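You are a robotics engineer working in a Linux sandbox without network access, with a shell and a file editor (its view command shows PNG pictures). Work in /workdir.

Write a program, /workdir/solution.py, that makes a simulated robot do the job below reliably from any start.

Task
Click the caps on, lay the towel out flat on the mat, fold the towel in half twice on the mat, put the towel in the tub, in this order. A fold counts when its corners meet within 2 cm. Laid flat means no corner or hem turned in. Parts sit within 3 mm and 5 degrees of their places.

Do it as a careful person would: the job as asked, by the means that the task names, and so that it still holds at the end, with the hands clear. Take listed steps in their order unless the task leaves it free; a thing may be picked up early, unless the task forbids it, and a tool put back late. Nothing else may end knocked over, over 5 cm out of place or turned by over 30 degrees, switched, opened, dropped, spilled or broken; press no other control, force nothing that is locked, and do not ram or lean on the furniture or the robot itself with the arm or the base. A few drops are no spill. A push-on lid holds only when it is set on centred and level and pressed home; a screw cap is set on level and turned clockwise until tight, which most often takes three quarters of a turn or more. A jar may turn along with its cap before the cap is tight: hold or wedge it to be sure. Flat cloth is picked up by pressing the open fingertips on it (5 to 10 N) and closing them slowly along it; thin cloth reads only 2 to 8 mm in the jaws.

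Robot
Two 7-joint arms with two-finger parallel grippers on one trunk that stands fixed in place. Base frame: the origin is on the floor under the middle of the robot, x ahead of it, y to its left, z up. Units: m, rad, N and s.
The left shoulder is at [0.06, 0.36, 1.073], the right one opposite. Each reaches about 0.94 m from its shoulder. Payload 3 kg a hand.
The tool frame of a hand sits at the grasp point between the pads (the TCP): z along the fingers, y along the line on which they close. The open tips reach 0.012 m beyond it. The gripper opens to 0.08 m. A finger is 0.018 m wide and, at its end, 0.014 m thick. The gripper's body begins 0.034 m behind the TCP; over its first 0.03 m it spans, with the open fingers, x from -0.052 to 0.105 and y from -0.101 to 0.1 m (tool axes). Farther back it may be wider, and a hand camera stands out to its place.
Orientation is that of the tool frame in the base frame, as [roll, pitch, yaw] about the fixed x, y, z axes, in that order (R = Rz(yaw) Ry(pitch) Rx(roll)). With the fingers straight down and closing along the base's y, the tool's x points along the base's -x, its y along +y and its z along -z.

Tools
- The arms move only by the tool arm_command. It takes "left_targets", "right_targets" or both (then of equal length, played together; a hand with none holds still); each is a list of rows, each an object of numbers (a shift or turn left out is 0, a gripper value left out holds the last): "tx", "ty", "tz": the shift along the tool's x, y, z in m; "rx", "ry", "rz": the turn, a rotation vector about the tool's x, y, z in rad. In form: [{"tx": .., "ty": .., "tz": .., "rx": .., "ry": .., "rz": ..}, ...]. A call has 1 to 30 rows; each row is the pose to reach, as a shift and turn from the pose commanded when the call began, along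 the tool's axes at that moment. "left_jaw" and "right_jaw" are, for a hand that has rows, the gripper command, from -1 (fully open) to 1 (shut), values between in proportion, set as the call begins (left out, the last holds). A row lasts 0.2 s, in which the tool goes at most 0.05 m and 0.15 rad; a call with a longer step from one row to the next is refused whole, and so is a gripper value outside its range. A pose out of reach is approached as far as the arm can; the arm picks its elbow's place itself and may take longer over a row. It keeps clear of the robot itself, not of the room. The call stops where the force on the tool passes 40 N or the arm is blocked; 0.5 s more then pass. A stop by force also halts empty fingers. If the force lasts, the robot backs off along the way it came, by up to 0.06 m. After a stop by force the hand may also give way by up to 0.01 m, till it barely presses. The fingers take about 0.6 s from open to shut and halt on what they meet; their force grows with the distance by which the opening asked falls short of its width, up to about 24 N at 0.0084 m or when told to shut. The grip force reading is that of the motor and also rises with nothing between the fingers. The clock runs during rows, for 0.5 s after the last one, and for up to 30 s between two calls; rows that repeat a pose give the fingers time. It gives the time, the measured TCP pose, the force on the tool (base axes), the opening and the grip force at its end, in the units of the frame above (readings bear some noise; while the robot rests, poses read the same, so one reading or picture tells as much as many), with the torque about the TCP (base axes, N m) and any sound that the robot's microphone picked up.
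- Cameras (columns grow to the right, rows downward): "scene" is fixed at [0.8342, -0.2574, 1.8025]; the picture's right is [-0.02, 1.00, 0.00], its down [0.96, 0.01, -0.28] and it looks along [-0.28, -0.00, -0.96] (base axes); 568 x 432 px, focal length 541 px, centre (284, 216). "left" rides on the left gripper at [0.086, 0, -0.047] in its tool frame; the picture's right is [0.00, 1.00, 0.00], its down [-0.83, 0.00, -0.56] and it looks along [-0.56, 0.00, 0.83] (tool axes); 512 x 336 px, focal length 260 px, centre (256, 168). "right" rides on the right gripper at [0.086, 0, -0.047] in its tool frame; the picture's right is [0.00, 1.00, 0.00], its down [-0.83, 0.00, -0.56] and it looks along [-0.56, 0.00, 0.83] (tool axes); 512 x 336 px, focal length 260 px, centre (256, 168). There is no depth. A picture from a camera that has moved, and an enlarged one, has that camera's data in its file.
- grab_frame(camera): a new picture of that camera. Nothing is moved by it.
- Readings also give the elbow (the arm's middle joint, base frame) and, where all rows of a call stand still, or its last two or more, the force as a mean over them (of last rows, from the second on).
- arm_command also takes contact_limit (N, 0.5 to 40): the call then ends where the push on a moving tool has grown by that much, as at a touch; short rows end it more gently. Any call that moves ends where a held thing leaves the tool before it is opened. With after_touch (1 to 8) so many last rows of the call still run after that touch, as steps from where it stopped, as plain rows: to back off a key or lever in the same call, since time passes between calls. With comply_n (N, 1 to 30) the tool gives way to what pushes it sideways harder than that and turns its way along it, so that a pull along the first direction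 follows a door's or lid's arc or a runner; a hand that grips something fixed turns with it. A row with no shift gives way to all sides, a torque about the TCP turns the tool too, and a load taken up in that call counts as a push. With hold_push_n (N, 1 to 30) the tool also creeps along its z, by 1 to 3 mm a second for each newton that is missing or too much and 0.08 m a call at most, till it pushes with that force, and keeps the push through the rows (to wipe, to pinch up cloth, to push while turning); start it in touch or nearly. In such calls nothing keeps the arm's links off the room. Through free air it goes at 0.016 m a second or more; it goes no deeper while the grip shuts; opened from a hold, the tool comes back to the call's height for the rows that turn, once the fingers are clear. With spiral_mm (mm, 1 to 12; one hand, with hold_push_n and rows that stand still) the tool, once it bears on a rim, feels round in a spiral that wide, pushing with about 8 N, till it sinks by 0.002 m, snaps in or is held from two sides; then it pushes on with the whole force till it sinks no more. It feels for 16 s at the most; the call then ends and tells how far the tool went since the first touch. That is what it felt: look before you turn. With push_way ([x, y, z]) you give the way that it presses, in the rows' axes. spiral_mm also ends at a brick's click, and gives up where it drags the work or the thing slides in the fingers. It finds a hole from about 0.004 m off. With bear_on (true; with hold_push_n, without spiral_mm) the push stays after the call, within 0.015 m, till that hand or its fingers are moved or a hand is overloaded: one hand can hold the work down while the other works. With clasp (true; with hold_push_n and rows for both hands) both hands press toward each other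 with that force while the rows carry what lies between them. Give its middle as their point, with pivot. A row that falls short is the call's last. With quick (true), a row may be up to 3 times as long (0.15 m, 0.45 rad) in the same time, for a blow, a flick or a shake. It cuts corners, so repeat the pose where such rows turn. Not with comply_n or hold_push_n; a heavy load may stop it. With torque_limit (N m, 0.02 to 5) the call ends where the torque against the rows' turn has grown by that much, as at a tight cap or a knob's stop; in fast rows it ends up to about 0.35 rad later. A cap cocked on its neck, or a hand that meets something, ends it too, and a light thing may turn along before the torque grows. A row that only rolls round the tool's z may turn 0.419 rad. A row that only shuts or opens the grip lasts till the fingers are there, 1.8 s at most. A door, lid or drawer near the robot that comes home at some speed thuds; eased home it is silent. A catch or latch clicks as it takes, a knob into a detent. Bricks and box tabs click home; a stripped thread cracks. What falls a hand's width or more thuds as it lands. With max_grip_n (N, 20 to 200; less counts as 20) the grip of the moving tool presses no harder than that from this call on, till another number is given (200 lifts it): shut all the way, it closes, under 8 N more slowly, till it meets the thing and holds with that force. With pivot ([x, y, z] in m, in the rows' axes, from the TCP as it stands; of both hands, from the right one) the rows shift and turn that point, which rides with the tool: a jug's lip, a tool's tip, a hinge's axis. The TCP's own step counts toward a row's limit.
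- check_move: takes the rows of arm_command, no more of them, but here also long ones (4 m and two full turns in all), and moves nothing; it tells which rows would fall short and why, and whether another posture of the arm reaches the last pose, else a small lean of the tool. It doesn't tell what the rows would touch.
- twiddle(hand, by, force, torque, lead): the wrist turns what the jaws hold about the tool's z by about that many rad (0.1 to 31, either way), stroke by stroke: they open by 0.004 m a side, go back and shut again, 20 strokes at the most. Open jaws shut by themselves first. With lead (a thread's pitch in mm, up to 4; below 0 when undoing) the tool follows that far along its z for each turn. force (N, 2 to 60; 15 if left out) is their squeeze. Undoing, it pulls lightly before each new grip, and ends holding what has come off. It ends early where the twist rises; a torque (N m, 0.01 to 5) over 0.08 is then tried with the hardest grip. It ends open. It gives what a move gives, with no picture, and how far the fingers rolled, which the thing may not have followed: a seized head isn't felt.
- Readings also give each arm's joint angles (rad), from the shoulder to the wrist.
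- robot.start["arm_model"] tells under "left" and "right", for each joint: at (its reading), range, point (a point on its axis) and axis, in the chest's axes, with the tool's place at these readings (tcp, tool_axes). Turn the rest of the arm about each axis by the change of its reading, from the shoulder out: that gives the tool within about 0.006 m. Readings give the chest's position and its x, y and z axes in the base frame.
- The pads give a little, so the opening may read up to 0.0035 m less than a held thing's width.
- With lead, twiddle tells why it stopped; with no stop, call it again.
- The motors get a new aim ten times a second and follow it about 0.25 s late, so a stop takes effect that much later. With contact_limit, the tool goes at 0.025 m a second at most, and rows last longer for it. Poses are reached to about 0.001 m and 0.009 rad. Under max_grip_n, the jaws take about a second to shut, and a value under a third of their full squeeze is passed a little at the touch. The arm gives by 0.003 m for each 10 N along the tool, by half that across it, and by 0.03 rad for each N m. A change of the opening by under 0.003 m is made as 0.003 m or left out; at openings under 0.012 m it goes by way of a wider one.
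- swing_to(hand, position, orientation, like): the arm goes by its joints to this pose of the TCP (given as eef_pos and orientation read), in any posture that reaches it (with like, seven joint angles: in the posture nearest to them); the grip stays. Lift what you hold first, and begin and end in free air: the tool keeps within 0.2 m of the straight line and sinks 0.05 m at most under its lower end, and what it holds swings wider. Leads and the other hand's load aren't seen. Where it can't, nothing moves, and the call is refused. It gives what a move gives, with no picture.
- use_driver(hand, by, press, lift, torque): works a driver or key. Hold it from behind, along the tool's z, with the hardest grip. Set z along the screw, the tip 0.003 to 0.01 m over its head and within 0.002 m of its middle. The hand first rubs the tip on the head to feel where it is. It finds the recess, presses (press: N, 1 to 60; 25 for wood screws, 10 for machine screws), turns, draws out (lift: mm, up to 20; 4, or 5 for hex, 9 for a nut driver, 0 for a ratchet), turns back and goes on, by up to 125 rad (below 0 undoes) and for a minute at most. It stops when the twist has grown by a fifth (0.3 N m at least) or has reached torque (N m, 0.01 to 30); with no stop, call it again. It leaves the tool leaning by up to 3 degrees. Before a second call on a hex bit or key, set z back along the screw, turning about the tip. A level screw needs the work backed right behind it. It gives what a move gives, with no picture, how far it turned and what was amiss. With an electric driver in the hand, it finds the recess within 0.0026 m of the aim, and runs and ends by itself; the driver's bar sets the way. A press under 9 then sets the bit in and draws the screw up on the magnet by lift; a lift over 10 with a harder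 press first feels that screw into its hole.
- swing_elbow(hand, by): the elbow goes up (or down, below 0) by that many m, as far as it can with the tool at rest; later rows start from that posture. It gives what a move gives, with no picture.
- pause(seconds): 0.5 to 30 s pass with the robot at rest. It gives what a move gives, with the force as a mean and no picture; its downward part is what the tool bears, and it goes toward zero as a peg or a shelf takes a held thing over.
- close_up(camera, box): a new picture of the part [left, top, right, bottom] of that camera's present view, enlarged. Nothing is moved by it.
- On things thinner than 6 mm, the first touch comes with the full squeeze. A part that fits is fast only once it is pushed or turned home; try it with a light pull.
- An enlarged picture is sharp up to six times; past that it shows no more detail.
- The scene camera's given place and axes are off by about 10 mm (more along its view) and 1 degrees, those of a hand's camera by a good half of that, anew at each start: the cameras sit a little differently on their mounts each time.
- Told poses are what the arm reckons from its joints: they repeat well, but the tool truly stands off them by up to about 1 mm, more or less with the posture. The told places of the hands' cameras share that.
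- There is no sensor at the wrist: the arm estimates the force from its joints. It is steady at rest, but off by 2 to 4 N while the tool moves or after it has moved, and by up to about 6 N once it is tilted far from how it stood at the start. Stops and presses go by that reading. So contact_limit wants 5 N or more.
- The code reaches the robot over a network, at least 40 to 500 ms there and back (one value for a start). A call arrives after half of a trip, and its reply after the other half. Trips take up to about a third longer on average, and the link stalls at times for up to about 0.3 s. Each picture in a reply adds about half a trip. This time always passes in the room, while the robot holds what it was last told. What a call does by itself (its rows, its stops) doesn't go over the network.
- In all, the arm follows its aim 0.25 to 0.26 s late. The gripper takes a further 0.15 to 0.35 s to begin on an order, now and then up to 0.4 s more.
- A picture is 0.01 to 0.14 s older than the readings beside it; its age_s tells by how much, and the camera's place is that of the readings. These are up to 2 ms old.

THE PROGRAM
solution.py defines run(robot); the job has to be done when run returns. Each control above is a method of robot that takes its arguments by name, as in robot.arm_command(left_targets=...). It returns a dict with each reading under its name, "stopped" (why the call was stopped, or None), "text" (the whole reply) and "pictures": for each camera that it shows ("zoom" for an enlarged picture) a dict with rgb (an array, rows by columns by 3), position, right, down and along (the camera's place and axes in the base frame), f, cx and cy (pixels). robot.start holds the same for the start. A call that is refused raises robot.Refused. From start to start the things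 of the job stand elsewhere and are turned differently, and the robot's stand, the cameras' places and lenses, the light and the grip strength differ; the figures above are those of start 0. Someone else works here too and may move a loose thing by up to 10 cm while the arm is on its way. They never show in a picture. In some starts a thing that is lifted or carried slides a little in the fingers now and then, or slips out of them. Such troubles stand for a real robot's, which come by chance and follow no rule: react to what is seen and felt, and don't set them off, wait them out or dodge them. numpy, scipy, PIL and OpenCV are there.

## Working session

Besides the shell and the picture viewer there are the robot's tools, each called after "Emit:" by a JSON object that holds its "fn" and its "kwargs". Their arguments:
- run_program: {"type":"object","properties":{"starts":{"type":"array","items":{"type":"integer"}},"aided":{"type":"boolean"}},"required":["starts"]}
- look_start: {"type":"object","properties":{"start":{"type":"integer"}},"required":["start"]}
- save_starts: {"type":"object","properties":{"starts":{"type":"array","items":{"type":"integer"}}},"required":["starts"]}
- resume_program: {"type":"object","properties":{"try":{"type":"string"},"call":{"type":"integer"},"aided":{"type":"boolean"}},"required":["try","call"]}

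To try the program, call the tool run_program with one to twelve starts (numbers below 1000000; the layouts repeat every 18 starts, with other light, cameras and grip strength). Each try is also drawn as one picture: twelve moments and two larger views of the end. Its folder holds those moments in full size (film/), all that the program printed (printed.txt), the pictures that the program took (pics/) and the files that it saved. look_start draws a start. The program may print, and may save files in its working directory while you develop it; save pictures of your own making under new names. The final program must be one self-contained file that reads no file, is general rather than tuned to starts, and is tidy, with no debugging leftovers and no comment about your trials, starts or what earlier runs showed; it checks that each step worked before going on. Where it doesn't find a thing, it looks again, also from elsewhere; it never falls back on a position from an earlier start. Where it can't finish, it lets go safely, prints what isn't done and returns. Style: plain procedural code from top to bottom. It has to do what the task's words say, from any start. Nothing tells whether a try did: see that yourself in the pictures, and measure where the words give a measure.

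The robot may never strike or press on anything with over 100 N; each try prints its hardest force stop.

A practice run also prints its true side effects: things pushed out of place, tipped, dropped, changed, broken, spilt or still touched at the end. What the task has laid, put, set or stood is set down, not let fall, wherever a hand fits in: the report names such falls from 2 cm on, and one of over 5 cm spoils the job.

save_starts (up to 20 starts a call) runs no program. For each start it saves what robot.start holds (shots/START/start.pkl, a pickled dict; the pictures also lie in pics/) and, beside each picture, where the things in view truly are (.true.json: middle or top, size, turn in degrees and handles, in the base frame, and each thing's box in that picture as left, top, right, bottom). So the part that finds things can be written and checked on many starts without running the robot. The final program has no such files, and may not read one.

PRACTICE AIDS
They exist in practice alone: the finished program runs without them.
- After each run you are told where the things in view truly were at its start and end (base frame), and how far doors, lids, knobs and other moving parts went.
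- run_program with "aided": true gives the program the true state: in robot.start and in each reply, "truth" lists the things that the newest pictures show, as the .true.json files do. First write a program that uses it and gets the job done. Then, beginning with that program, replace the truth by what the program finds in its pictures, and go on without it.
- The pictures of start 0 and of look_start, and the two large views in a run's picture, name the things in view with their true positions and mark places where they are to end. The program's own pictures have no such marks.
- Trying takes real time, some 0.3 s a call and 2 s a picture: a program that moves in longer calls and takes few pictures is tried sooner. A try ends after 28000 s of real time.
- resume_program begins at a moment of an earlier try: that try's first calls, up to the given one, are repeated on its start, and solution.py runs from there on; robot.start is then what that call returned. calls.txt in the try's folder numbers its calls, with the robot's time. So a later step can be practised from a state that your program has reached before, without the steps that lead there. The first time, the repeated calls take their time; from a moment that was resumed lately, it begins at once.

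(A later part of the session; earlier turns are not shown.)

```bash
cd /workdir && sed -n 1,400p src/c_cloth.py
```

```text
# ---------------------------------------------------------------- seeing the towel and the tub

CELL = 0.001
TOWEL_SIDE = 0.29
DIAGONAL = 0.415
TUB_RIM = 0.79
TUB = np.array([[-0.1, 0.1, -0.1, -0.094, TUB_RIM], [-0.1, 0.1, 0.094, 0.1, TUB_RIM],
                [-0.1, -0.094, -0.1, 0.1, TUB_RIM], [0.094, 0.1, -0.1, 0.1, TUB_RIM]])


def red(view):
    """Where a picture shows the red of the towel."""
    r, g, b = channels(view)
    return (r - g > 0.28 * r + 4) & (g - b < 0.3 * (r - b) + 4)


def unhidden(view):
    """The pixels of a picture taken just now that no arm hides."""
    free = np.ones(view.rgb.shape[:2], np.uint8)
    for side in SIDES:
        centres, radii = arm_balls(side, joints_of(side)[None], opening(side))
        own = slice(-6, None) if side == view.camera else slice(None)
        for centre, radius in zip(centres[0, own], radii[own]):
            depth = (centre - view.eye) @ view.axes[:, 2]
            if depth > radius + 0.01:
                size = view.f * (radius * 1.3 + (0.003 if side == view.camera else 0.012)) / depth
                cv2.circle(free, np.int32(project(view, centre)), int(size), 0, -1)
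    return free


def bench_map(view, mask, z=MAT_TOP + 0.002):
    """A mask laid onto the bench: 1 where it holds, -1 where it does not, 0 where the bench is not seen."""
    plane = from_above(view, np.float32(mask * 2.0 - 1) * unhidden(view), W.mat + [-0.3, -0.3], (0.62, 0.86), z, CELL)
    return np.sign(plane)


def towel_in(maps, near=None):
    """The outline (anticlockwise) of the towel, or of its part near a point, in maps of the bench, and whether all of it was seen."""
    cloth = np.uint8((np.max(maps, 0) > 0) & (np.min(maps, 0) >= 0))
    cloth[515:, :220] = 0       # the filter bell is red as well
    found = contours_of(cv2.morphologyEx(cloth, cv2.MORPH_OPEN, np.ones((3, 3))), 3000 if near is None else 300)
    if not found:
        return None, False
    if near is not None:
        found.sort(key=lambda cells: np.linalg.norm(W.mat - 0.3 + cells[:, ::-1] * CELL - near, axis=1).min())
    unseen = cv2.dilate(np.uint8(~np.any(maps, 0)), np.ones((7, 7)))
    ring = np.vstack([found[0], found[0][:1]])[:, ::-1] * CELL
    way = np.r_[0, np.cumsum(np.linalg.norm(np.diff(ring, axis=0), axis=1))]
    ring = np.stack([np.interp(np.arange(0, way[-1], CELL), way, column) for column in ring.T], 1)
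    if cv2.contourArea(np.float32(ring), True) < 0:
        ring = ring[::-1]
    return W.mat + [-0.3, -0.3] + ring, not unseen[found[0][:, 1], found[0][:, 0]].any()


def corners_of(outline):
    """The points of an outline, each with its way inward and how much it is like a flat corner (0 to 1)."""
    count = len(outline)
    ahead, behind = (np.roll(outline, way * 22, 0) - outline for way in (-1, 1))
    angles = np.arctan2(ahead[:, 0] * behind[:, 1] - ahead[:, 1] * behind[:, 0], (ahead * behind).sum(1)) % (2 * np.pi)
    corners = []
    for i in np.argsort(angles)[:np.sum(angles < 2.72)]:
        if all(abs(wrap(i - corner.index, count)) > 24 for corner in corners):
            (p, a, first), (q, b, second) = (line_through(outline[(i + way * np.arange(8, 45)) % count]) for way in (1, -1))
            blunt = np.hypot((outline[i] - p) @ left_of(a), (outline[i] - q) @ left_of(b))
            flaws = np.array([a @ b / 0.2, max(first, second) / 0.0028, blunt / 0.007])
            square = np.exp(-flaws @ flaws)
            inward = unit(a + b) if square > 0.2 else unit(ahead[i] + behind[i])
            corners.append(SimpleNamespace(index=i, xy=outline[i], inward=inward, angle=angles[i], square=square))
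    return corners


def tucked_corners(outline):
    """Places where two hems head for a corner whose tip is turned under, the likeliest first."""
    count, found = len(outline), []
    runs = [line_through(outline[(i + np.arange(36)) % count]) for i in range(count)]
    for i, width in itertools.product(range(0, count, 2), range(24, 64, 4)):
        before, after = runs[(i - 36) % count], runs[(i + width) % count]
        if left_of(before[1]) @ after[1] > 0.8:
            fold, inward = outline[(i + np.arange(2, width - 2)) % count], unit(after[1] - before[1])
            (middle, along, stray), tucked = line_through(fold), np.linalg.norm(fold - crossing(before, after), axis=1).min()
            flaws = np.array([before[1] @ after[1] / 0.3, max(before[2], after[2]) / 0.002, stray / 0.003, along @ inward / 0.5])
            if tucked > 0.008 and flaws @ flaws < 2.6 and is_smooth(middle, 0.035):
                found.append(SimpleNamespace(xy=middle, inward=unit(inward + left_of(along)), tucked=tucked, flaw=flaws @ flaws))
    return sorted(found, key=lambda corner: corner.flaw)


def line_through(points):
    """The middle and the direction of a run of points, and how far they stray from that line."""
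    middle = points.mean(0)
    along = np.linalg.svd(points - middle, full_matrices=False)[2][0]
    return middle, along * np.sign(along @ (points[-1] - points[0])), abs((points - middle) @ left_of(along)).max()


def crossing(first, second):
    """The point where two lines meet."""
    (p, a, _), (q, b, _) = first, second
    return p + a * ((q - p) @ left_of(b)) / (a @ left_of(b) + 1e-9)


def frame_of(outline):
    """The four points where the straight sides of a roughly oblong outline would meet, anticlockwise."""
    box = cv2.boxPoints(cv2.minAreaRect(np.float32(outline))).astype(float)
    box = box[np.argsort([heading(point - box.mean(0)) for point in box])]
    for reach in (0.02, 0.005):
        lines = []
        for a, b in zip(box, np.roll(box, -1, 0)):
            part = (outline - a) @ (b - a) / ((b - a) @ (b - a))
            near = (abs(part - 0.5) < 0.36) & (abs((outline - a) @ left_of(unit(b - a))) < reach)
            lines.append(line_through(outline[near] if near.sum() > 20 else np.array([a, b])))
        box = np.array([crossing(lines[i - 1], lines[i]) for i in range(4)])
    return box


def cover_of(outline):
    """The area within an outline, as a part of that of the flat towel."""
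    return cv2.contourArea(np.float32(outline)) / TOWEL_SIDE ** 2


def towel_view(side):
    """The map of the towel in a new picture of a hand's camera; a wide view also tells if the manifold has been moved."""
    W.view, known = look(side), W.things["manifold"]
    if side == "right" and W.view.eye[2] > TABLE + 0.25:
        find_ports(W.view)
        if np.linalg.norm(W.things["manifold"][0] - known[0]) < 0.012:
            W.things["manifold"] = known
    return bench_map(W.view, red(W.view))


def wrinkles_in(view, maps):
    """The points of the towel at which its shading changes sharply."""
    light = np.log(from_above(view, channels(view)[0], W.mat + [-0.3, -0.3], (0.62, 0.86), MAT_TOP + 0.002, CELL) + 1)
    inner = cv2.erode(np.uint8((maps[-1] > 0) & (np.min(maps, 0) >= 0)), np.ones((9, 9))) > 0
    return W.mat - 0.3 + CELL * np.argwhere(inner & (np.hypot(*np.gradient(cv2.GaussianBlur(light, (0, 0), 0.8))) > 0.03))


def is_smooth(xy, radius):
    return np.sum(np.linalg.norm(W.wrinkles - xy, axis=1) < radius) < 25


def see_towel():
    """Look at the towel from two places or more, beginning where it was left; returns its outline."""
    maps = []
    for turn in range(8):
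        held = holds_cloth("left")
        side = "left" if W.towel[1] > W.mat[1] + 0.25 and not held else "right"
        aim = np.clip(W.towel + [0.02, 0.08 * (-1) ** turn], W.mat - [0.2, 0.15], W.mat + [0.15, 0.03 if held else 0.36])
        park(OTHER[side])
        travel(side, looking(side, aim, 0.0, 0.40 + 0.02 * (turn // 2), 0.3), 0.08)
        maps.append(towel_view(side))
        outline, whole = towel_in(maps)
        if outline is None:
            W.towel, maps = W.mat + [(0.1, 0.35), (0.0, 0.0), (-0.1, 0.3)][turn % 3], []
            continue
        W.towel = (outline.min(0) + outline.max(0)) / 2
        if held or len(maps) > (1 if whole else 3):
            W.wrinkles = wrinkles_in(W.view, maps)
            return outline
    raise Unfinished("the towel was not found")


def tub_in(view):
    """The tub's middle and turn, from the outline that its rim and its base make in a picture, or None."""
    r, g, b = channels(view)
    for pixels in contours_of((b - r > 0.25 * b + 4) & (b - g > 0.12 * b), 2000):
        levels = np.stack([on_plane(view, pixels[::3], z) for z in (TUB_RIM, TABLE)])

        def misfit(x):
            return abs((levels - x[:2]) @ np.array([toward(x[2]), left_of(toward(x[2]))]).T).max(2).min(0) - 0.1

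        middle, _, degrees = cv2.minAreaRect(np.float32(levels[0]))
        fit = least_squares(misfit, [*middle, np.radians(degrees)], loss="cauchy", f_scale=0.003)
        if np.mean(abs(fit.fun) < 0.005) > 0.6:
            return fit.x[:2], wrap(fit.x[2], np.pi / 2)
    return None


def see_tub():
    """Look for the tub, first from where the left hand parks; returns how far it has moved."""
    for aim in (None, (-0.1, 0.35), (0.1, 0.35), (-0.1, 0.15)):
        if aim:
            travel("left", looking("left", W.mat + aim, -np.pi / 2, 0.45, 0.5))
        else:
            park("left")
        tub = tub_in(look("left"))
        if tub:
            before, W.things["tub"] = W.things.get("tub", tub)[0], (*tub, TUB)
            say('tub', tub[0] - W.mat, tub[1], [np.array(t['centre'][:2]) - W.mat for t in thing('tub') if 'centre' in t])
            park("left")
            return np.linalg.norm(tub[0] - before)
    raise Unfinished("the tub was not found")


# ---------------------------------------------------------------- handling cloth

TOUCH = MAT_TOP + TIP + 0.0015  # height of the TCP with the fingertips on one layer of cloth
BITE = 0.017                    # how far from a corner's tip the fingers take it
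RIDGE = 0.047                   # the opening with which they pinch up an even ridge


def middle_yaw(side, xy):
    """The turn of the hand at a place that leaves the wrist as far to go either way."""
    return heading(xy - SHOULDER[side][:2]) + 0.78 * INWARD[side]


def in_yaw_range(side, xy, yaw):
    """The same turn of the hand, as the angle that the wrist can make at a place."""
    return middle_yaw(side, xy) + wrap(yaw - middle_yaw(side, xy))


def holding_pose(side, xy, z, yaw, lean=(0.0, 0.0)):
    """A pose for a hand with cloth in it, turned and leaned as the arm needs to get there."""
    yaw = np.clip(yaw, middle_yaw(side, xy) - 2.45, middle_yaw(side, xy) + 2.45)
    return within_reach(side, pose_at(xy, z, yaw, lean))


def low_poses(side, xy, closing, turns, gap, shifts=((0.0, 0.0),), rise=0.0):
    """Poses with the fingertips on the cloth that close about along a direction and have room to shift, the best first."""
    poses, costs = [], []
    for turn, half, lean in itertools.product(turns, (0.5, -0.5), (0.0, 0.1, -0.1, 0.2, -0.2, 0.4, -0.4, 0.6, -0.6, -0.8)):
        yaw = in_yaw_range(side, xy, heading(closing) + turn + half * np.pi)
        poses.append(pose_at(xy - 0.004 * lean * toward(yaw), TOUCH + rise + 0.005 * abs(lean), yaw, lean * toward(yaw)))
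        costs.append(0.012 * abs(turn) + 0.008 * abs(lean) + 0.001 * abs(yaw - middle_yaw(side, xy)))
    space = np.min([room(side, poses + pose_at(shift, 0), gap) for shift in shifts], 0)
    best = []
    for i in np.argsort(costs - np.minimum(space, 0.006)):
        if space[i] > 0.001 and all(abs(poses[i][3] - pose[3]) > 0.1 for pose in best):
            best.append(poses[i])
    return best


def grips_at(side, corner, bite=BITE):
    """Ways to pinch a corner, the best first: a sharp one across its tip, any from its tip inward."""
    xy, grips = corner.xy + bite * corner.inward, []
    if corner.angle < 1.95:
        gap = min(0.08, 2 * (bite + 0.009) * np.tan(max(corner.angle, 1.4) / 2) + 0.01)
        grips += [SimpleNamespace(pose=pose, gap=gap, across=True, corner=corner)
                  for pose in low_poses(side, xy, left_of(corner.inward), (0.0, 0.2, -0.2, 0.4, -0.4), gap)]
    if not grips or corner.square < 0.2:
        grips += [SimpleNamespace(pose=pose, gap=2 * bite + 0.012, across=False, corner=corner)
                  for pose in low_poses(side, xy, corner.inward, (0.0, 0.35, -0.35, 0.7, -0.7), 2 * bite + 0.012)]
    return grips


def top_grips(side, corner):
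    """Ways to pinch only the uppermost layer near a corner, the best first."""
    poses = low_poses(side, corner.xy + 0.05 * corner.inward, corner.inward, (0.0, 0.4, -0.4, 0.8, -0.8, 1.57), 0.048, rise=0.004)
    return [SimpleNamespace(pose=pose, gap=0.048, across=False, corner=corner) for pose in poses]


def hem_grips(side, xy, along):
    """Ways to pinch up a ridge across a hem, the best first."""
    return [SimpleNamespace(pose=pose, gap=RIDGE, corner=None) for pose in low_poses(side, xy, along, (0.0,), RIDGE)]


def touch_down(poses, force):
    """Lower the fingertips until they bear on what lies at poses ({side: pose}), and press with about that force."""
    for side, pose in poses.items():
        for limit in (5, 8):
            move({side: raised(pose, -0.008)}, step=0.003, contact_limit=limit)
            if pose_of(side)[2] < pose[2] + 0.0025:
                break
    move({side: raised(pose_of(side), -0.0003 * force) for side in poses})


def bear_down(poses, depth=0.0015):
    """Lower the fingertips a little below poses ({side: pose}); the arm's give makes the force."""
    move({side: raised(pose, 0.006) for side, pose in poses.items()}, step=0.01)
    for less in (0.0, 0.0004, 0.0008):
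        if not move({side: raised(pose, less - depth) for side, pose in poses.items()}, step=0.004):
            break


def slide_to(aims, depth):
    """Draw fingertips that bear on the cloth to aims ({side: pose}); after a stop by force they bear down again."""
    ways = {side: np.r_[aim[:2], pose_of(side)[2], aim[3:]] for side, aim in aims.items()}
    for less in (0.0, 0.0003, 0.0006, 0.0009):
        if not move(ways, step=0.004):
            break
        lows = {side: raised(aim, less - depth) for side, aim in aims.items()}
        ways = {side: [np.r_[pose_of(side)[:2], low[2:]], low] for side, low in lows.items()}


def set_jaws(sides, gap, rows=2, **options):
    """Bring the fingers to an opening; a stop by force halts them, so they are told again."""
    for _ in range(3):
        if not stand(sides, rows, gap, **options)["stopped"]:
            break


def pinch_ridges(grips, depth=0.0025, doubled=None):
    """With the hands above their grips ({side: grip}), pinch up the flat cloth; tells whether all of them hold it.

    The hand named by `doubled` has to get two layers.
    """
    move({side: raised(grip.pose, 0.02) for side, grip in grips.items()}, gaps=dict.fromkeys(grips, RIDGE), rest=2)
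    for deeper in (0.0, 0.001, 0.002):
        bear_down({side: grip.pose for side, grip in grips.items()}, depth + deeper)
        set_jaws(grips, 0.0, max_grip_n=20)
        for side in grips: show('ridge %.1f' % (1000 * (depth + deeper)), side)
        grips = {side: grip for side, grip in grips.items()
                 if not holds_cloth(side) or (side == doubled and opening(side) < 0.0028)}
        if not grips:
            return True
        set_jaws(grips, RIDGE, 3)
    move({side: raised(grip.pose, 0.04) for side, grip in grips.items()})
    return False


def pinch(side, grip, tuck=0.0):
    """Press the open fingertips down at a corner or a hem and close them; tells whether they hold cloth."""
    corner = grip.corner
    travel(side, grip.pose, grip.gap, 0.86, tuck, 0.05)
    if corner is None:
        return pinch_ridges({side: grip})
    for deeper in (0.0, 0.004, 0.008):
        outline, _ = towel_in([towel_view(side)], corner.xy)
        if outline is None or np.linalg.norm(outline - corner.xy, axis=1).min() > 0.03:
            return False
        shifts = [seen.xy - corner.xy for seen in corners_of(outline) if seen.inward @ corner.inward > 0.7]
        shift = min([shift for shift in shifts if np.linalg.norm(shift) < 0.025] or [np.zeros(2)], key=np.linalg.norm)
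        aims = grip.pose + np.outer([1.0, 0.6, 0.3, 0.0], [*(shift + deeper * corner.inward), 0, 0, 0, 0])
        aim = aims[np.argmax(room(side, aims, grip.gap, tuck=tuck) > -0.002)]
        move({side: raised(aim, 0.012)}, gaps={side: grip.gap + 2.5 * deeper})
        if grip.across and deeper < 0.008:
            touch_down({side: aim}, 0)
            set_jaws([side], 0.0, 3, max_grip_n=20)
        else:
            touch_down({side: aim}, 6)
            stand([side], 3, 0.0, hold_push_n=7, push_way=(-measured(side)[1][2]).tolist(), max_grip_n=20)
        show('pinch %s %s %d lean%.1f' % ('X' if grip.across else 'R', (shift * 1000).round(), deeper * 1000, np.linalg.norm(aim[4:])), side)
        if opening(side) > 0.004:
            stand([side], 3, 0.0)
        if holds_cloth(side):
            grip.pose, W.twist[side] = aim, heading(corner.inward) - aim[3]
            W.at_tip[side] = np.linalg.norm(aim[:2] - corner.xy - shift) < 0.035
            move({side: raised(aim, 0.006)})
            return True
        move({side: raised(grip.pose, 0.05)}, gaps={side: grip.gap})
    return False


def let_go(*sides):
    set_jaws(sides, 0.04)
    move({side: raised(pose_of(side), 0.04) for side in sides}, step=0.03)


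def plan_hands(options, styles, ways_of):
    """One of each hand's grips, the elbows' tucks and the first style for which the arms have room, or None."""
    choices, resting = [], {side: joints_of(side) for side in SIDES}
    ranks = sorted(itertools.product(*(range(len(grips)) for grips in options.values())), key=sum)
    for choice, tucks in itertools.product(ranks, ({"left": 0.0, "right": 0.0}, {"left": 0.0, "right": 0.12})):
        grips = {side: options[side][i] for side, i in zip(options, choice)}
        starts = {side: posture(side, grip.pose, tucks[side])[0][0] for side, grip in grips.items()}
        if room_between({**resting, **starts})[0] > 0.005:
            choices.append((grips, tucks, starts))
        if len(choices) == 8:
            break
    for style in styles:
        for grips, tucks, starts in choices:
            if way_room(ways_of(grips, style), starts) > 0.001:
                return grips, tucks, style
    return None


def go_above(grips, tucks, above=0.035):
    """Take the hands to just above their grips ({side: grip}), the left one first."""
    if "left" in grips:
        park("right")
    for side, grip in grips.items():
        travel(side, grip.pose, grip.gap, 0.85, tucks[side], above)


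def presses_at(side, xy, shift, rise=0.0):
    """Ways to press on the cloth with the fingers shut and to shift it."""
    poses = low_poses(side, xy, left_of(shift), (0.0, 0.4, -0.4, 0.8, -0.8, 1.2, -1.2, 1.57), 0.0, [(0.0, 0.0), shift], rise)
    return [SimpleNamespace(pose=pose, gap=0.0, shift=pose_at(shift, 0.0)) for pose in poses]


def spreads_at(side, xy, shift, out):
    """Ways to spread a corner between the fingertips, shift it, and spread it again further out."""
    poses = low_poses(side, xy, left_of(out), (0.0, 0.2, -0.2, 0.4, -0.4), 0.04, [(0.0, 0.0), shift, shift + out])
    return [SimpleNamespace(pose=pose, gap=0.016, shift=pose_at(shift, 0.0), out=pose_at(out, 0.0)) for pose in poses]


def stroke(options, depth):
    """Press or spread the cloth with hands ({side: ways to do it}) and shift it; tells whether they could."""
    plan = plan_hands(options, [None], lambda grips, _: {side: [grip.pose, grip.pose + grip.shift] for side, grip in grips.items()})
    if plan is None:
        say('NO STROKE', [len(o) for o in options.values()])
        return False
    grips, tucks, _ = plan
    spreading = {side: grip for side, grip in grips.items() if grip.gap}
    go_above(grips, tucks)
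    bear_down({side: grip.pose for side, grip in grips.items()}, depth)
    if spreading:
        set_jaws(spreading, 0.04, max_grip_n=20)
    slide_to({side: grip.pose + grip.shift for side, grip in grips.items()}, depth)
    say('stroke', *['%s y%.1f l%.1f g%d s%d F%s' % (side[0], g.pose[3], np.linalg.norm(g.pose[4:]), 1000 * g.gap, 1000 * np.linalg.norm(g.shift), np.round(W.now[side + '_contact_force'])) for side, g in grips.items()])
```

```bash
cd /workdir && sed -n 400,790p src/c_cloth.py
```

```text
    say('stroke', *['%s y%.1f l%.1f g%d s%d F%s' % (side[0], g.pose[3], np.linalg.norm(g.pose[4:]), 1000 * g.gap, 1000 * np.linalg.norm(g.shift), np.round(W.now[side + '_contact_force'])) for side, g in grips.items()])
    if spreading:
        tips = {side: grip.pose + grip.shift + grip.out for side, grip in spreading.items()}
        move({side: raised(pose_of(side), 0.025) for side in spreading})
        move({side: raised(pose, 0.025) for side, pose in tips.items()}, gaps=dict.fromkeys(tips, 0.014), rest=2)
        bear_down(tips, depth)
        set_jaws(tips, 0.036)
    move({side: raised(pose_of(side), 0.05) for side in grips})
    return True


def slide(xy, shift):
    """Press on the cloth with the hand on that side, or else with the other, and shift it; tells whether one could."""
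    for side in SIDES if xy[1] > W.mat[1] else SIDES[::-1]:
        park(OTHER[side])
        if stroke({side: presses_at(side, xy, shift)}, 0.0015):
            return True
    return False


def put_down(sides):
    """Lower what hands hold onto the mat and let go of it."""
    places = {side: W.mat + [-0.05, 0.03 - 0.11 * INWARD[side]] for side in sides}
    high = {side: raised(pose_of(side), max(0.86 - pose_of(side)[2], 0.0)) for side in sides}
    move({side: [pose, *(within_reach(side, pose_at(places[side], z, pose[3])) for z in (pose[2], 0.79))]
          for side, pose in high.items()})
    move({side: raised(pose_of(side), -0.032) for side in sides}, step=0.005, contact_limit=6)
    let_go(*sides)


def carry(ways, **options):
    """Move hands that hold the towel; if that fails, put down what they still hold. Tells whether it worked."""
    start = {side: pose_of(side) for side in ways}
    for _ in range(3):          # fingertips that still bear on the bench may stop the call at once
        stopped = move(ways, **options)
        if not stopped or any(np.linalg.norm(pose_of(side)[:3] - start[side][:3]) > 0.012 for side in ways):
            break
    if not stopped and all(map(holds_cloth, ways)):
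        return True
    say('CARRY FAILED', W.now['stopped'])
    put_down(list(ways))
    W.towel = W.mat
    return False


def laying(first, last, length):
    """Points (xy, z, part of the way) on which a hand draws cloth that hangs by a length out on the bench."""
    return [(first + gone * (last - first), TOUCH + 0.008 + left * length, 1 - left)
            for gone, left in ((0.0, 1.0), (0.38, 0.7), (0.64, 0.35), (0.88, 0.05), (1.0, 0.0))]


# ---------------------------------------------------------------- spreading the towel

def lane():
    """How far to the left of the mat's middle the towel lies clear of the manifold and within the left hand's reach."""
    middle, yaw, _ = W.things["manifold"]
    edge = middle[1] + 0.075 * abs(np.sin(yaw)) + 0.02 * abs(np.cos(yaw))
    beyond = np.linalg.norm(W.mat + [0.13, 0.145] - SHOULDER["left"][:2]) - 0.85
    return float(np.clip(max(edge + 0.008 + TOWEL_SIDE / 2 - W.mat[1], beyond), 0.0, 0.033))


def one_hand_way(side, grip, first, last):
    """From a grip up till the towel hangs over `first` (to the fifth pose), and down onto the bench toward `last`."""
    pose, turn = grip.pose, wrap(heading(last - first) - heading(-grip.corner.inward))
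    yaw = in_yaw_range(side, last, pose[3] + turn)
    steps = [(pose[:2] + 0.03 * unit(W.towel - pose[:2]), 0.82, pose[3]), (W.towel, 1.0, (pose[3] + yaw) / 2),
             (W.towel, 1.16, yaw), (first, 1.16, yaw)] + [(xy, z, yaw) for xy, z, _ in laying(first, last, 0.38)]
    return [pose] + [holding_pose(side, *step) for step in steps]


def hang_by_one(corners, keep, grips_of):
    """Hang the towel from the first corner that can be had and draw it out; the left hand may `keep` its hold."""
    lines = W.mat + [((-0.14, -0.09), (0.12, 0.27)), ((-0.12, -0.02), (0.13, 0.33)), ((-0.02, -0.03), (0.12, 0.38)),
                     ((0.12, 0.28), (-0.14, -0.07))]
    for corner, side in itertools.product(corners, SIDES):
        park(OTHER[side])
        grips = sorted(grips_of(side, corner)[:6], key=lambda grip: np.cos(grip.pose[3] - heading(corner.inward)) < 0)
        for line, grip in itertools.product(lines, grips):
            way = one_hand_way(side, grip, *line)
            if way_room({side: way}, {side: posture(side, grip.pose)[0][0]}) > 0.001:
                snap('one', W.view, None, [corner.xy])
                if not pinch(side, grip):
                    break
                if carry({side: way[1:5]}, rest=3) and carry({side: way[5:]}, step=0.035):
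                    W.towel, W.head = line.mean(0), line[1]
                    if not keep or side == "right" or line[1, 1] < line[0, 1]:
                        let_go(side)
                return


def two_hand_ways(grips, style, span=None):
    """From two grips up till the towel hangs between the hands (to the fifth pose), and down onto the mat."""
    left, right = (grips[side].pose[:2] for side in SIDES)
    angle, middle, ways = wrap(heading(left - right) - np.pi / 2), (left + right) / 2, {}
    first, last = (W.mat + [x, style.y] for x in style.x)
    top, span = TOUCH + style.length + 0.04, span or np.linalg.norm(left - right) + style.slack
    for side, grip in grips.items():
        out, squared = -INWARD[side], grip.pose[3] - angle
        hanging = squared + wrap(np.pi / 2 - squared, np.pi)
        hung, turn = hanging, style.back * (squared - hanging)
        if style.turned:        # a hem hangs straight where the corner's tip points the way that it is drawn
            twist = heading(grip.corner.inward) - grip.pose[3]
            hung += wrap(heading(first - last) - twist + wrap(twist, np.pi / 2) - hanging)
            turn = INWARD[side] * np.sign(first[0] - last[0]) * np.pi / 4
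        steps = [(middle, 0.81, 0.0, 0), *((middle + part * (W.mat + [0.0, style.y] - middle), z, part, 1)
                                           for part, z in ((0.33, 0.95), (0.67, top), (1.0, top + 0.01)))]
        steps = [(xy + out * (np.linalg.norm(left - right) / 2 - style.slack) * toward(np.pi / 2 + angle * (1 - part)), z,
                  grip.pose[3] + part * (hanging - grip.pose[3]), (0, -out * style.lean * leaning))
                 for xy, z, part, leaning in steps]
        steps += [(xy + [0, out * (span - style.turned * (0.019 - 0.012 * part ** 3)) / 2], z, hung + part ** 3 * turn, (0, -out * style.lean * (1 - part)))
                  for xy, z, part in [(first, top, 0.0)] + laying(first, last, style.length)]
        if style.turned and last[0] > first[0]:       # a step back rolls the hem out from under the towel
            xy, z, yaw, lean = steps[-1]
            steps.append((xy - [0.028, 0.0], z, yaw, lean))
        ways[side] = [grip.pose] + [holding_pose(side, *step) for step in steps]
    return ways


def doubling_styles(length):
    """Ways to draw the towel onto the mat when it hangs doubled, by some length."""
    return [SimpleNamespace(x=x, y=y, lean=lean, turned=False, back=0, length=length, slack=0.0)
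            for x, y in (((-0.1, 0.14), 0.08), ((-0.12, 0.11), 0.07), ((-0.12, 0.12), 0.1), ((-0.12, 0.11), 0.05))
            for lean in (0.0, 0.45)]


def hem_styles(far):
    """Ways to draw the towel onto the mat when it hangs by its far or near hem, first those that keep the same face up."""
    away, back = [(-0.19, 0.13), (-0.2, 0.12), (-0.17, 0.125)], [(0.165, -0.155), (0.18, -0.138), (0.13, -0.165)]
    same, flipped = (away, back) if far else (back, away)
    return [SimpleNamespace(x=x, y=lane(), lean=lean, turned=turned, back=back, length=0.265, slack=0.01)
            for xs, turned, back in ((same, True, 1), (flipped, False, -1)) for x in xs for lean in (0.0, 0.45)]


def apart(poses):
    return np.linalg.norm(poses["left"][:3] - poses["right"][:3])


def stretch(length):
    """Draw the hands apart until the cloth between them, of about that length, is taut."""
    for limit in (5, 6, 7):
        here = {side: pose_of(side) for side in SIDES}
        if apart(here) < length - 0.027:
            more = (length - apart(here)) * unit(here["left"][:2] - here["right"][:2])
            move({side: here[side] - pose_at(INWARD[side] * more / 2, 0.0) for side in SIDES}, step=0.004, contact_limit=limit)


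def hem_pairs(outline, corners, rather_far=False):
    """The best pairs of corners (for the left and the right hand) at the ends of a hem."""
    pairs = []
    for a, b in itertools.product([held_corner(outline)] if holds_cloth("left") else corners, corners):
        span, angle = np.linalg.norm(a.xy - b.xy), abs(wrap(heading(a.xy - b.xy) - np.pi / 2))
        off = (outline - b.xy) @ left_of(unit(a.xy - b.xy))
        bulge, blunt = min(off.max(), -off.min()), max(a.angle, 1.7) + max(b.angle, 1.7) - 3.4
        if 0.2 + 0.04 * holds_cloth("left") < span < 0.315 and bulge < 0.03 and blunt < 0.9 and angle < 2.0:
            far = off.mean() > 0
            merit = a.square + b.square - 30 * max(abs(span - 0.288) - 0.012, 0.0) - 30 * bulge - blunt - 0.25 * angle
            pairs.append(SimpleNamespace(left=a, right=b, far=far, merit=merit + 0.8 * (far == rather_far and angle < 0.8)))
    return sorted(pairs, key=lambda pair: -pair.merit)[:3]


def held_corner(outline):
    held = pose_of("left")[:2]
    inward = unit(outline.mean(0) - held)
    return SimpleNamespace(xy=held - BITE * inward, inward=inward, angle=1.0, square=0.5)


def beside_corner(outline, corner):
    """Grips for the right hand on the far hem beside a corner: hung from there, the upper layer ends in a free corner."""
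    along = unit(corner.inward - left_of(corner.inward))
    for reach, inset in itertools.product((0.075, 0.065, 0.055), (0.02, 0.026)):
        xy = corner.xy + reach * along + inset * left_of(along)
        if min(cv2.pointPolygonTest(np.float32(outline), tuple(xy + way * 0.032 * along), True) for way in (-1, 1)) > 0.007:
            return hem_grips("right", xy, along)
    return []


def hang_by_two(options, styles, length=None):
    """Hang the towel from one of each hand's grips and draw it down onto the mat; tells whether the hands could try.

    Between two corners it is first stretched to their `length`. If it comes to lie doubled, the left hand keeps its hold.
    """
    if holds_cloth("left"):
        pose = pose_of("left")
        options["left"] = [SimpleNamespace(pose=pose, corner=SimpleNamespace(inward=toward(pose[3] + W.twist["left"])))]
    plan = plan_hands(options, styles, two_hand_ways)
    say('pair', [len(o) for o in options.values()], plan and ([g.pose[3] for g in plan[0].values()], plan[1]['right'], plan[2]))
    if plan is None:
        return False
    grips, tucks, style = plan
    snap('two', W.view, None, [g.pose[:2] for g in grips.values()])
    park("right")
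    if not ((holds_cloth("left") or pinch("left", grips["left"])) and pinch("right", grips["right"], tucks["right"])):
        return True
    W.towel, W.leading = W.mat + [0.0, style.y], int(style.x[1] > 0)
    if not carry({side: way[1:5] for side, way in two_hand_ways(grips, style).items()}):
        return True
    if length and all(W.at_tip.values()):
        stretch(length)
    span, options = apart({side: pose_of(side) for side in SIDES}) - 0.002, []
    say('hang %.3f' % span)
    for style in [style] + styles:
        ways = {side: [pose_of(side)] + way[5:] for side, way in two_hand_ways(grips, style, span).items()}
        options.append((min(way_room(ways, {side: joints_of(side) for side in SIDES}), 0.001), ways))
        if options[-1][0] == 0.001:
            break
    space, ways = max(options, key=lambda option: option[0])
    if space < 0.001 or len(options) > 1: say('lay', space, style)
    if carry({side: way[1] for side, way in ways.items()}, rest=3) and carry({side: way[2:] for side, way in ways.items()}, step=0.03):
        let_go(*(SIDES if style.back else ["right"]))
    return True


def hang_by_hem(pair):
    options = {"left": [] if holds_cloth("left") else grips_at("left", pair.left), "right": grips_at("right", pair.right)}
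    return hang_by_two(options, hem_styles(pair.far), 0.3)


def named(frame):
    """The corners of an oblong, as {side: (near, far)}."""
    near_right, far_right, far_left, near_left = np.roll(frame, -np.argmin(frame.sum(1)), 0)
    return {"left": np.array([near_left, far_left]), "right": np.array([near_right, far_right])}


def draw_apart(outline, left, right, inward, spare):
    """Flatten the two corners of a diagonal between spreading fingertips and draw them apart until it is taut.

    A corner whose tip might turn under is drawn inward by its entry in `inward`, and the other one the further out.
    Otherwise the diagonal is brought toward the mat's middle, by its slack and by `spare` more.
    """
    line, options = unit(left - right), {}
    slack = max(DIAGONAL - np.linalg.norm(left - right), 0.0) / 2 + 0.002
    centring = np.clip((W.mat + [-0.01, lane()] - (left + right) / 2) @ line, -slack - spare, slack + spare)
    if max(inward):
        centring = (slack + max(inward)) * (1 if inward[1] > inward[0] else -1)
    for side, corner, out in (("left", left, line), ("right", right, -line)):
        tip, shift = outline[np.argmin(np.linalg.norm(outline - corner - 0.03 * out, axis=1))], centring * line + slack * out
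        options[side] = spreads_at(side, tip - 0.036 * out, shift, 0.018 * out) + presses_at(side, tip - 0.05 * out, shift)
    return stroke(options, 0.0015)


def missing_tip(outline, corner):
    """How much is missing of the tip that an outline should have near a corner of its frame."""
    distances = np.linalg.norm(outline - corner, axis=1)
    if distances.min() < 0.025 and any(tip.angle < 1.94 and np.linalg.norm(tip.xy - corner) < 0.045 for tip in corners_of(outline)):
        return 0.0
    first, second = (line_through(outline[(distances.argmin() + way * np.arange(12, 45)) % len(outline)]) for way in (1, -1))
    if distances.min() > 0.012 or abs(first[1] @ second[1]) > 0.4:
        return distances.min()
    return min(np.linalg.norm(outline - crossing(first, second), axis=1).min(), distances.min() + 0.008)


def flatness(outline):
    """An outline's frame and cover, and how far its sides, corners and hems are from those of the flat towel."""
    ends = named(frame_of(outline))
    frame = np.stack([ends[side] for side in SIDES])
    sides = np.concatenate([np.linalg.norm(np.diff(frame, axis=axis), axis=-1).ravel() for axis in (0, 1)])
    ring = np.float32(frame.reshape(4, 2)[[0, 1, 3, 2]])
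    say('SEEN %.3f' % cover_of(outline), (sides * 1000).round(), np.round([1000 * missing_tip(outline, c) for c in frame.reshape(4, 2)]), 'bow %.1f' % (1000 * max(abs(cv2.pointPolygonTest(ring, point, True)) for point in outline[::4].tolist())), 'off %d' % (1000 * abs(frame - W.mat).max()))
    return SimpleNamespace(frame=frame, cover=cover_of(outline), off=abs(frame - W.mat).max(),
                           sides=abs(sides - TOWEL_SIDE - 0.003).max(),
                           tips=np.array([[missing_tip(outline, corner) for corner in row] for row in frame]),
                           hems=max(abs(cv2.pointPolygonTest(ring, point, True)) for point in outline[::4].tolist()))


def mend_corner(outline, seen, beyond):
    """Unroll the corner of which most is missing and draw its tip out again; tells whether the hands could.

    The first stroke, begun over a tip that is turned under or `beyond` it, bares it. The second lays any tip flat.
    """
    corner, missing = seen.frame.reshape(4, 2)[seen.tips.argmax()], seen.tips.max()
    inward, edge = unit(seen.frame.mean((0, 1)) - corner), outline[np.linalg.norm(outline - corner, axis=1).argmin()]
    snap('unroll', W.view, None, [edge]); say('unroll', missing, beyond); own('before')
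    if not slide(edge + (max(missing, 0.014) + beyond) * inward, (2 * missing + 0.012) * inward):
        return False
    outline = see_towel()
    tip = outline[np.argmin(np.where(abs((outline - edge) @ left_of(inward)) < 0.02, outline @ inward, np.inf))]
    snap('drawout', W.view, None, [tip, corner]); own('unrolled')
    return slide(tip + max(0.009, missing / 2) * inward, edge - missing * inward - tip)


def smooth_out(outline):
    """Draw the diagonals of a spread towel taut in turn while that helps; returns its outline and whether it lies flat."""
    flaws, k, mends = [], None, 0
    while True:
        seen = flatness(outline)
        if seen.cover < 0.8 or seen.sides > (0.065 if mends else 0.045) or seen.tips.max() > 0.08 or seen.off > 0.22:
            return outline, False
        if seen.tips.max() > (0.008 if len(flaws) > 1 else 0.02):
            if mends > 2 or not mend_corner(outline, seen, W.beyonds[mends % 2]):
                return outline, False
            outline, flaws, k, mends = see_towel(), flaws and [np.inf], None, mends + 1
            own('mended')
            continue
        snap('flat', W.view, outline, seen.frame.reshape(-1, 2))
        doubt = 0.6 + 0.2 * max(len(flaws), 2)      # a size that no stroke changes may be an error of the cameras
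        flaws.append(max((1.02 - seen.cover) / 0.03 / doubt, seen.sides / 0.011 / doubt, seen.tips.max() / 0.008,
                         seen.hems / 0.01, (seen.off - 0.174) / 0.01))
        if len(flaws) > 2 and flaws[-1] < 1:
            return outline, True
        if len(flaws) > 7 or (len(flaws) > 3 and flaws[-1] > min(flaws[:-2]) - 0.1):
            return outline, False
        inward = np.where(seen.tips > 0.008, 2 * seen.tips, 0.0)
        if len(flaws) < 3:
            inward[:, W.leading] = np.maximum(inward[:, W.leading], 0.007)
        lefts, rights = seen.frame
        k = int(np.argmin(np.linalg.norm(lefts - rights[::-1], axis=1))) if k is None else 1 - k
        if not draw_apart(outline, lefts[k], rights[1 - k], (inward[0, k], inward[1, 1 - k]), 0.018 * (seen.off > 0.178)):
            return outline, False
        outline = see_towel()


def next_hang(outline, last):
    """With one corner of the towel in the left hand, take the next step toward a hem; returns its name, or None."""
    corners, held = corners_of(outline), pose_of("left")[:2]
    pairs, tail = hem_pairs(outline, corners), max(corners, key=lambda corner: np.linalg.norm(corner.xy - held))
    say('tail', np.linalg.norm(tail.xy - held), tail.square, cover_of(outline), len(pairs))
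    if last == "tips":      # two corners lie on each other: the upper one is pushed back
        apexes = ({"right": presses_at("right", pair.right.xy + 0.025 * pair.right.inward, 0.065 * pair.right.inward)}
                  for pair in pairs)
        snap('apex', W.view, outline)
        return "bared" if any(stroke(options, -0.0005) for options in apexes) else None
    if any(hang_by_hem(pair) for pair in pairs if last != "one" or (pair.right.square > 0.3 and cover_of(outline) > 0.55)):
        return "hem"
    if last != "one" or np.linalg.norm(tail.xy - held) < 0.335:
        return None
    ends = [tail] if tail.square > 0.1 else [SimpleNamespace(xy=end.xy - end.tucked * end.inward, inward=end.inward)
                                             for end in tucked_corners(outline) if np.linalg.norm(end.xy - tail.xy) < 0.04]
    if any(hang_by_two({"right": beside_corner(outline, end)}, doubling_styles(0.2)) for end in ends[:1]):
        return "aslant"
    return "tips" if hang_by_two({"right": grips_at("right", tail)}, doubling_styles(0.235), 0.41) else None


def likely_corners(outline, last):
    """The outline's points, first those likeliest to be corners of the towel itself, and whether one may be a clean corner.

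    That is the far end of a towel drawn out by one hand. In a heap it is a square corner without wrinkles.
    """
    corners = corners_of(outline)
    if last == "one":
        return sorted(corners, key=lambda corner: -np.sqrt(corner.square) - 20 * np.linalg.norm(corner.xy - W.head)), True
    if not any(corner.square > 0.3 and is_smooth(corner.xy, 0.04) for corner in corners):
        for tucked in tucked_corners(outline)[:1]:
            return sorted(corners, key=lambda corner: np.linalg.norm(corner.xy - tucked.xy)), False
    return sorted(corners, key=lambda corner: 0.2 * abs(corner.angle - 1.57) - np.sqrt(corner.square)
                  - 0.5 * is_smooth(corner.xy, 0.04) - 4 * np.linalg.norm(corner.xy - W.towel)), True


def spread_towel(last):
    """Lay the towel out flat on the mat; returns its corners.

    Hung by one corner and drawn out, it ends in the opposite one. Hung from there too and laid down doubled, it shows
    a third corner, and so it can be hung by a hem. `last` names the way in which it was last hung.
    """
    strays = holds = hems = widest = 0
    while W.now["t"] < W.deadline:
        outline = see_towel()
        if holds_cloth("left"):
            step, holds = next_hang(outline, last) if holds < 5 else None, holds + 1
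            if step is None:
                snap('letgo', W.view, outline)
                let_go("left")
            last, strays = step or last, strays + (step is None)
            say('did', step)
            continue
        outline, flat = smooth_out(outline)
        if flat:
            own('FLAT')
            return named(frame_of(outline))
        cover = cover_of(outline)
        holds, hems, widest = 0, hems + (1 if cover > widest + 0.03 else 2), max(widest, cover)
        pairs = hem_pairs(outline, corners_of(outline), last == "hem" and cover < 0.88 and not W.leading)
        if cover > 0.55 and hems < 7 and any(map(hang_by_hem, pairs)):
            last = "hem"
        else:
            hang_by_one(*likely_corners(outline, last), top_grips if strays % 3 == 2 else grips_at)
            last, hems, widest = "one", 0, 0
        say('did', last)
    raise Unfinished("the towel could not be laid out flat")


def shake_out():
    """Undo folds: hang the towel from its uppermost layer, near the corner where the hems lie."""
    outline = see_towel()
    if cover_of(outline) < 0.62:
        hang_by_one(sorted(corners_of(outline), key=lambda corner: corner.xy.sum()), False, top_grips)
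```

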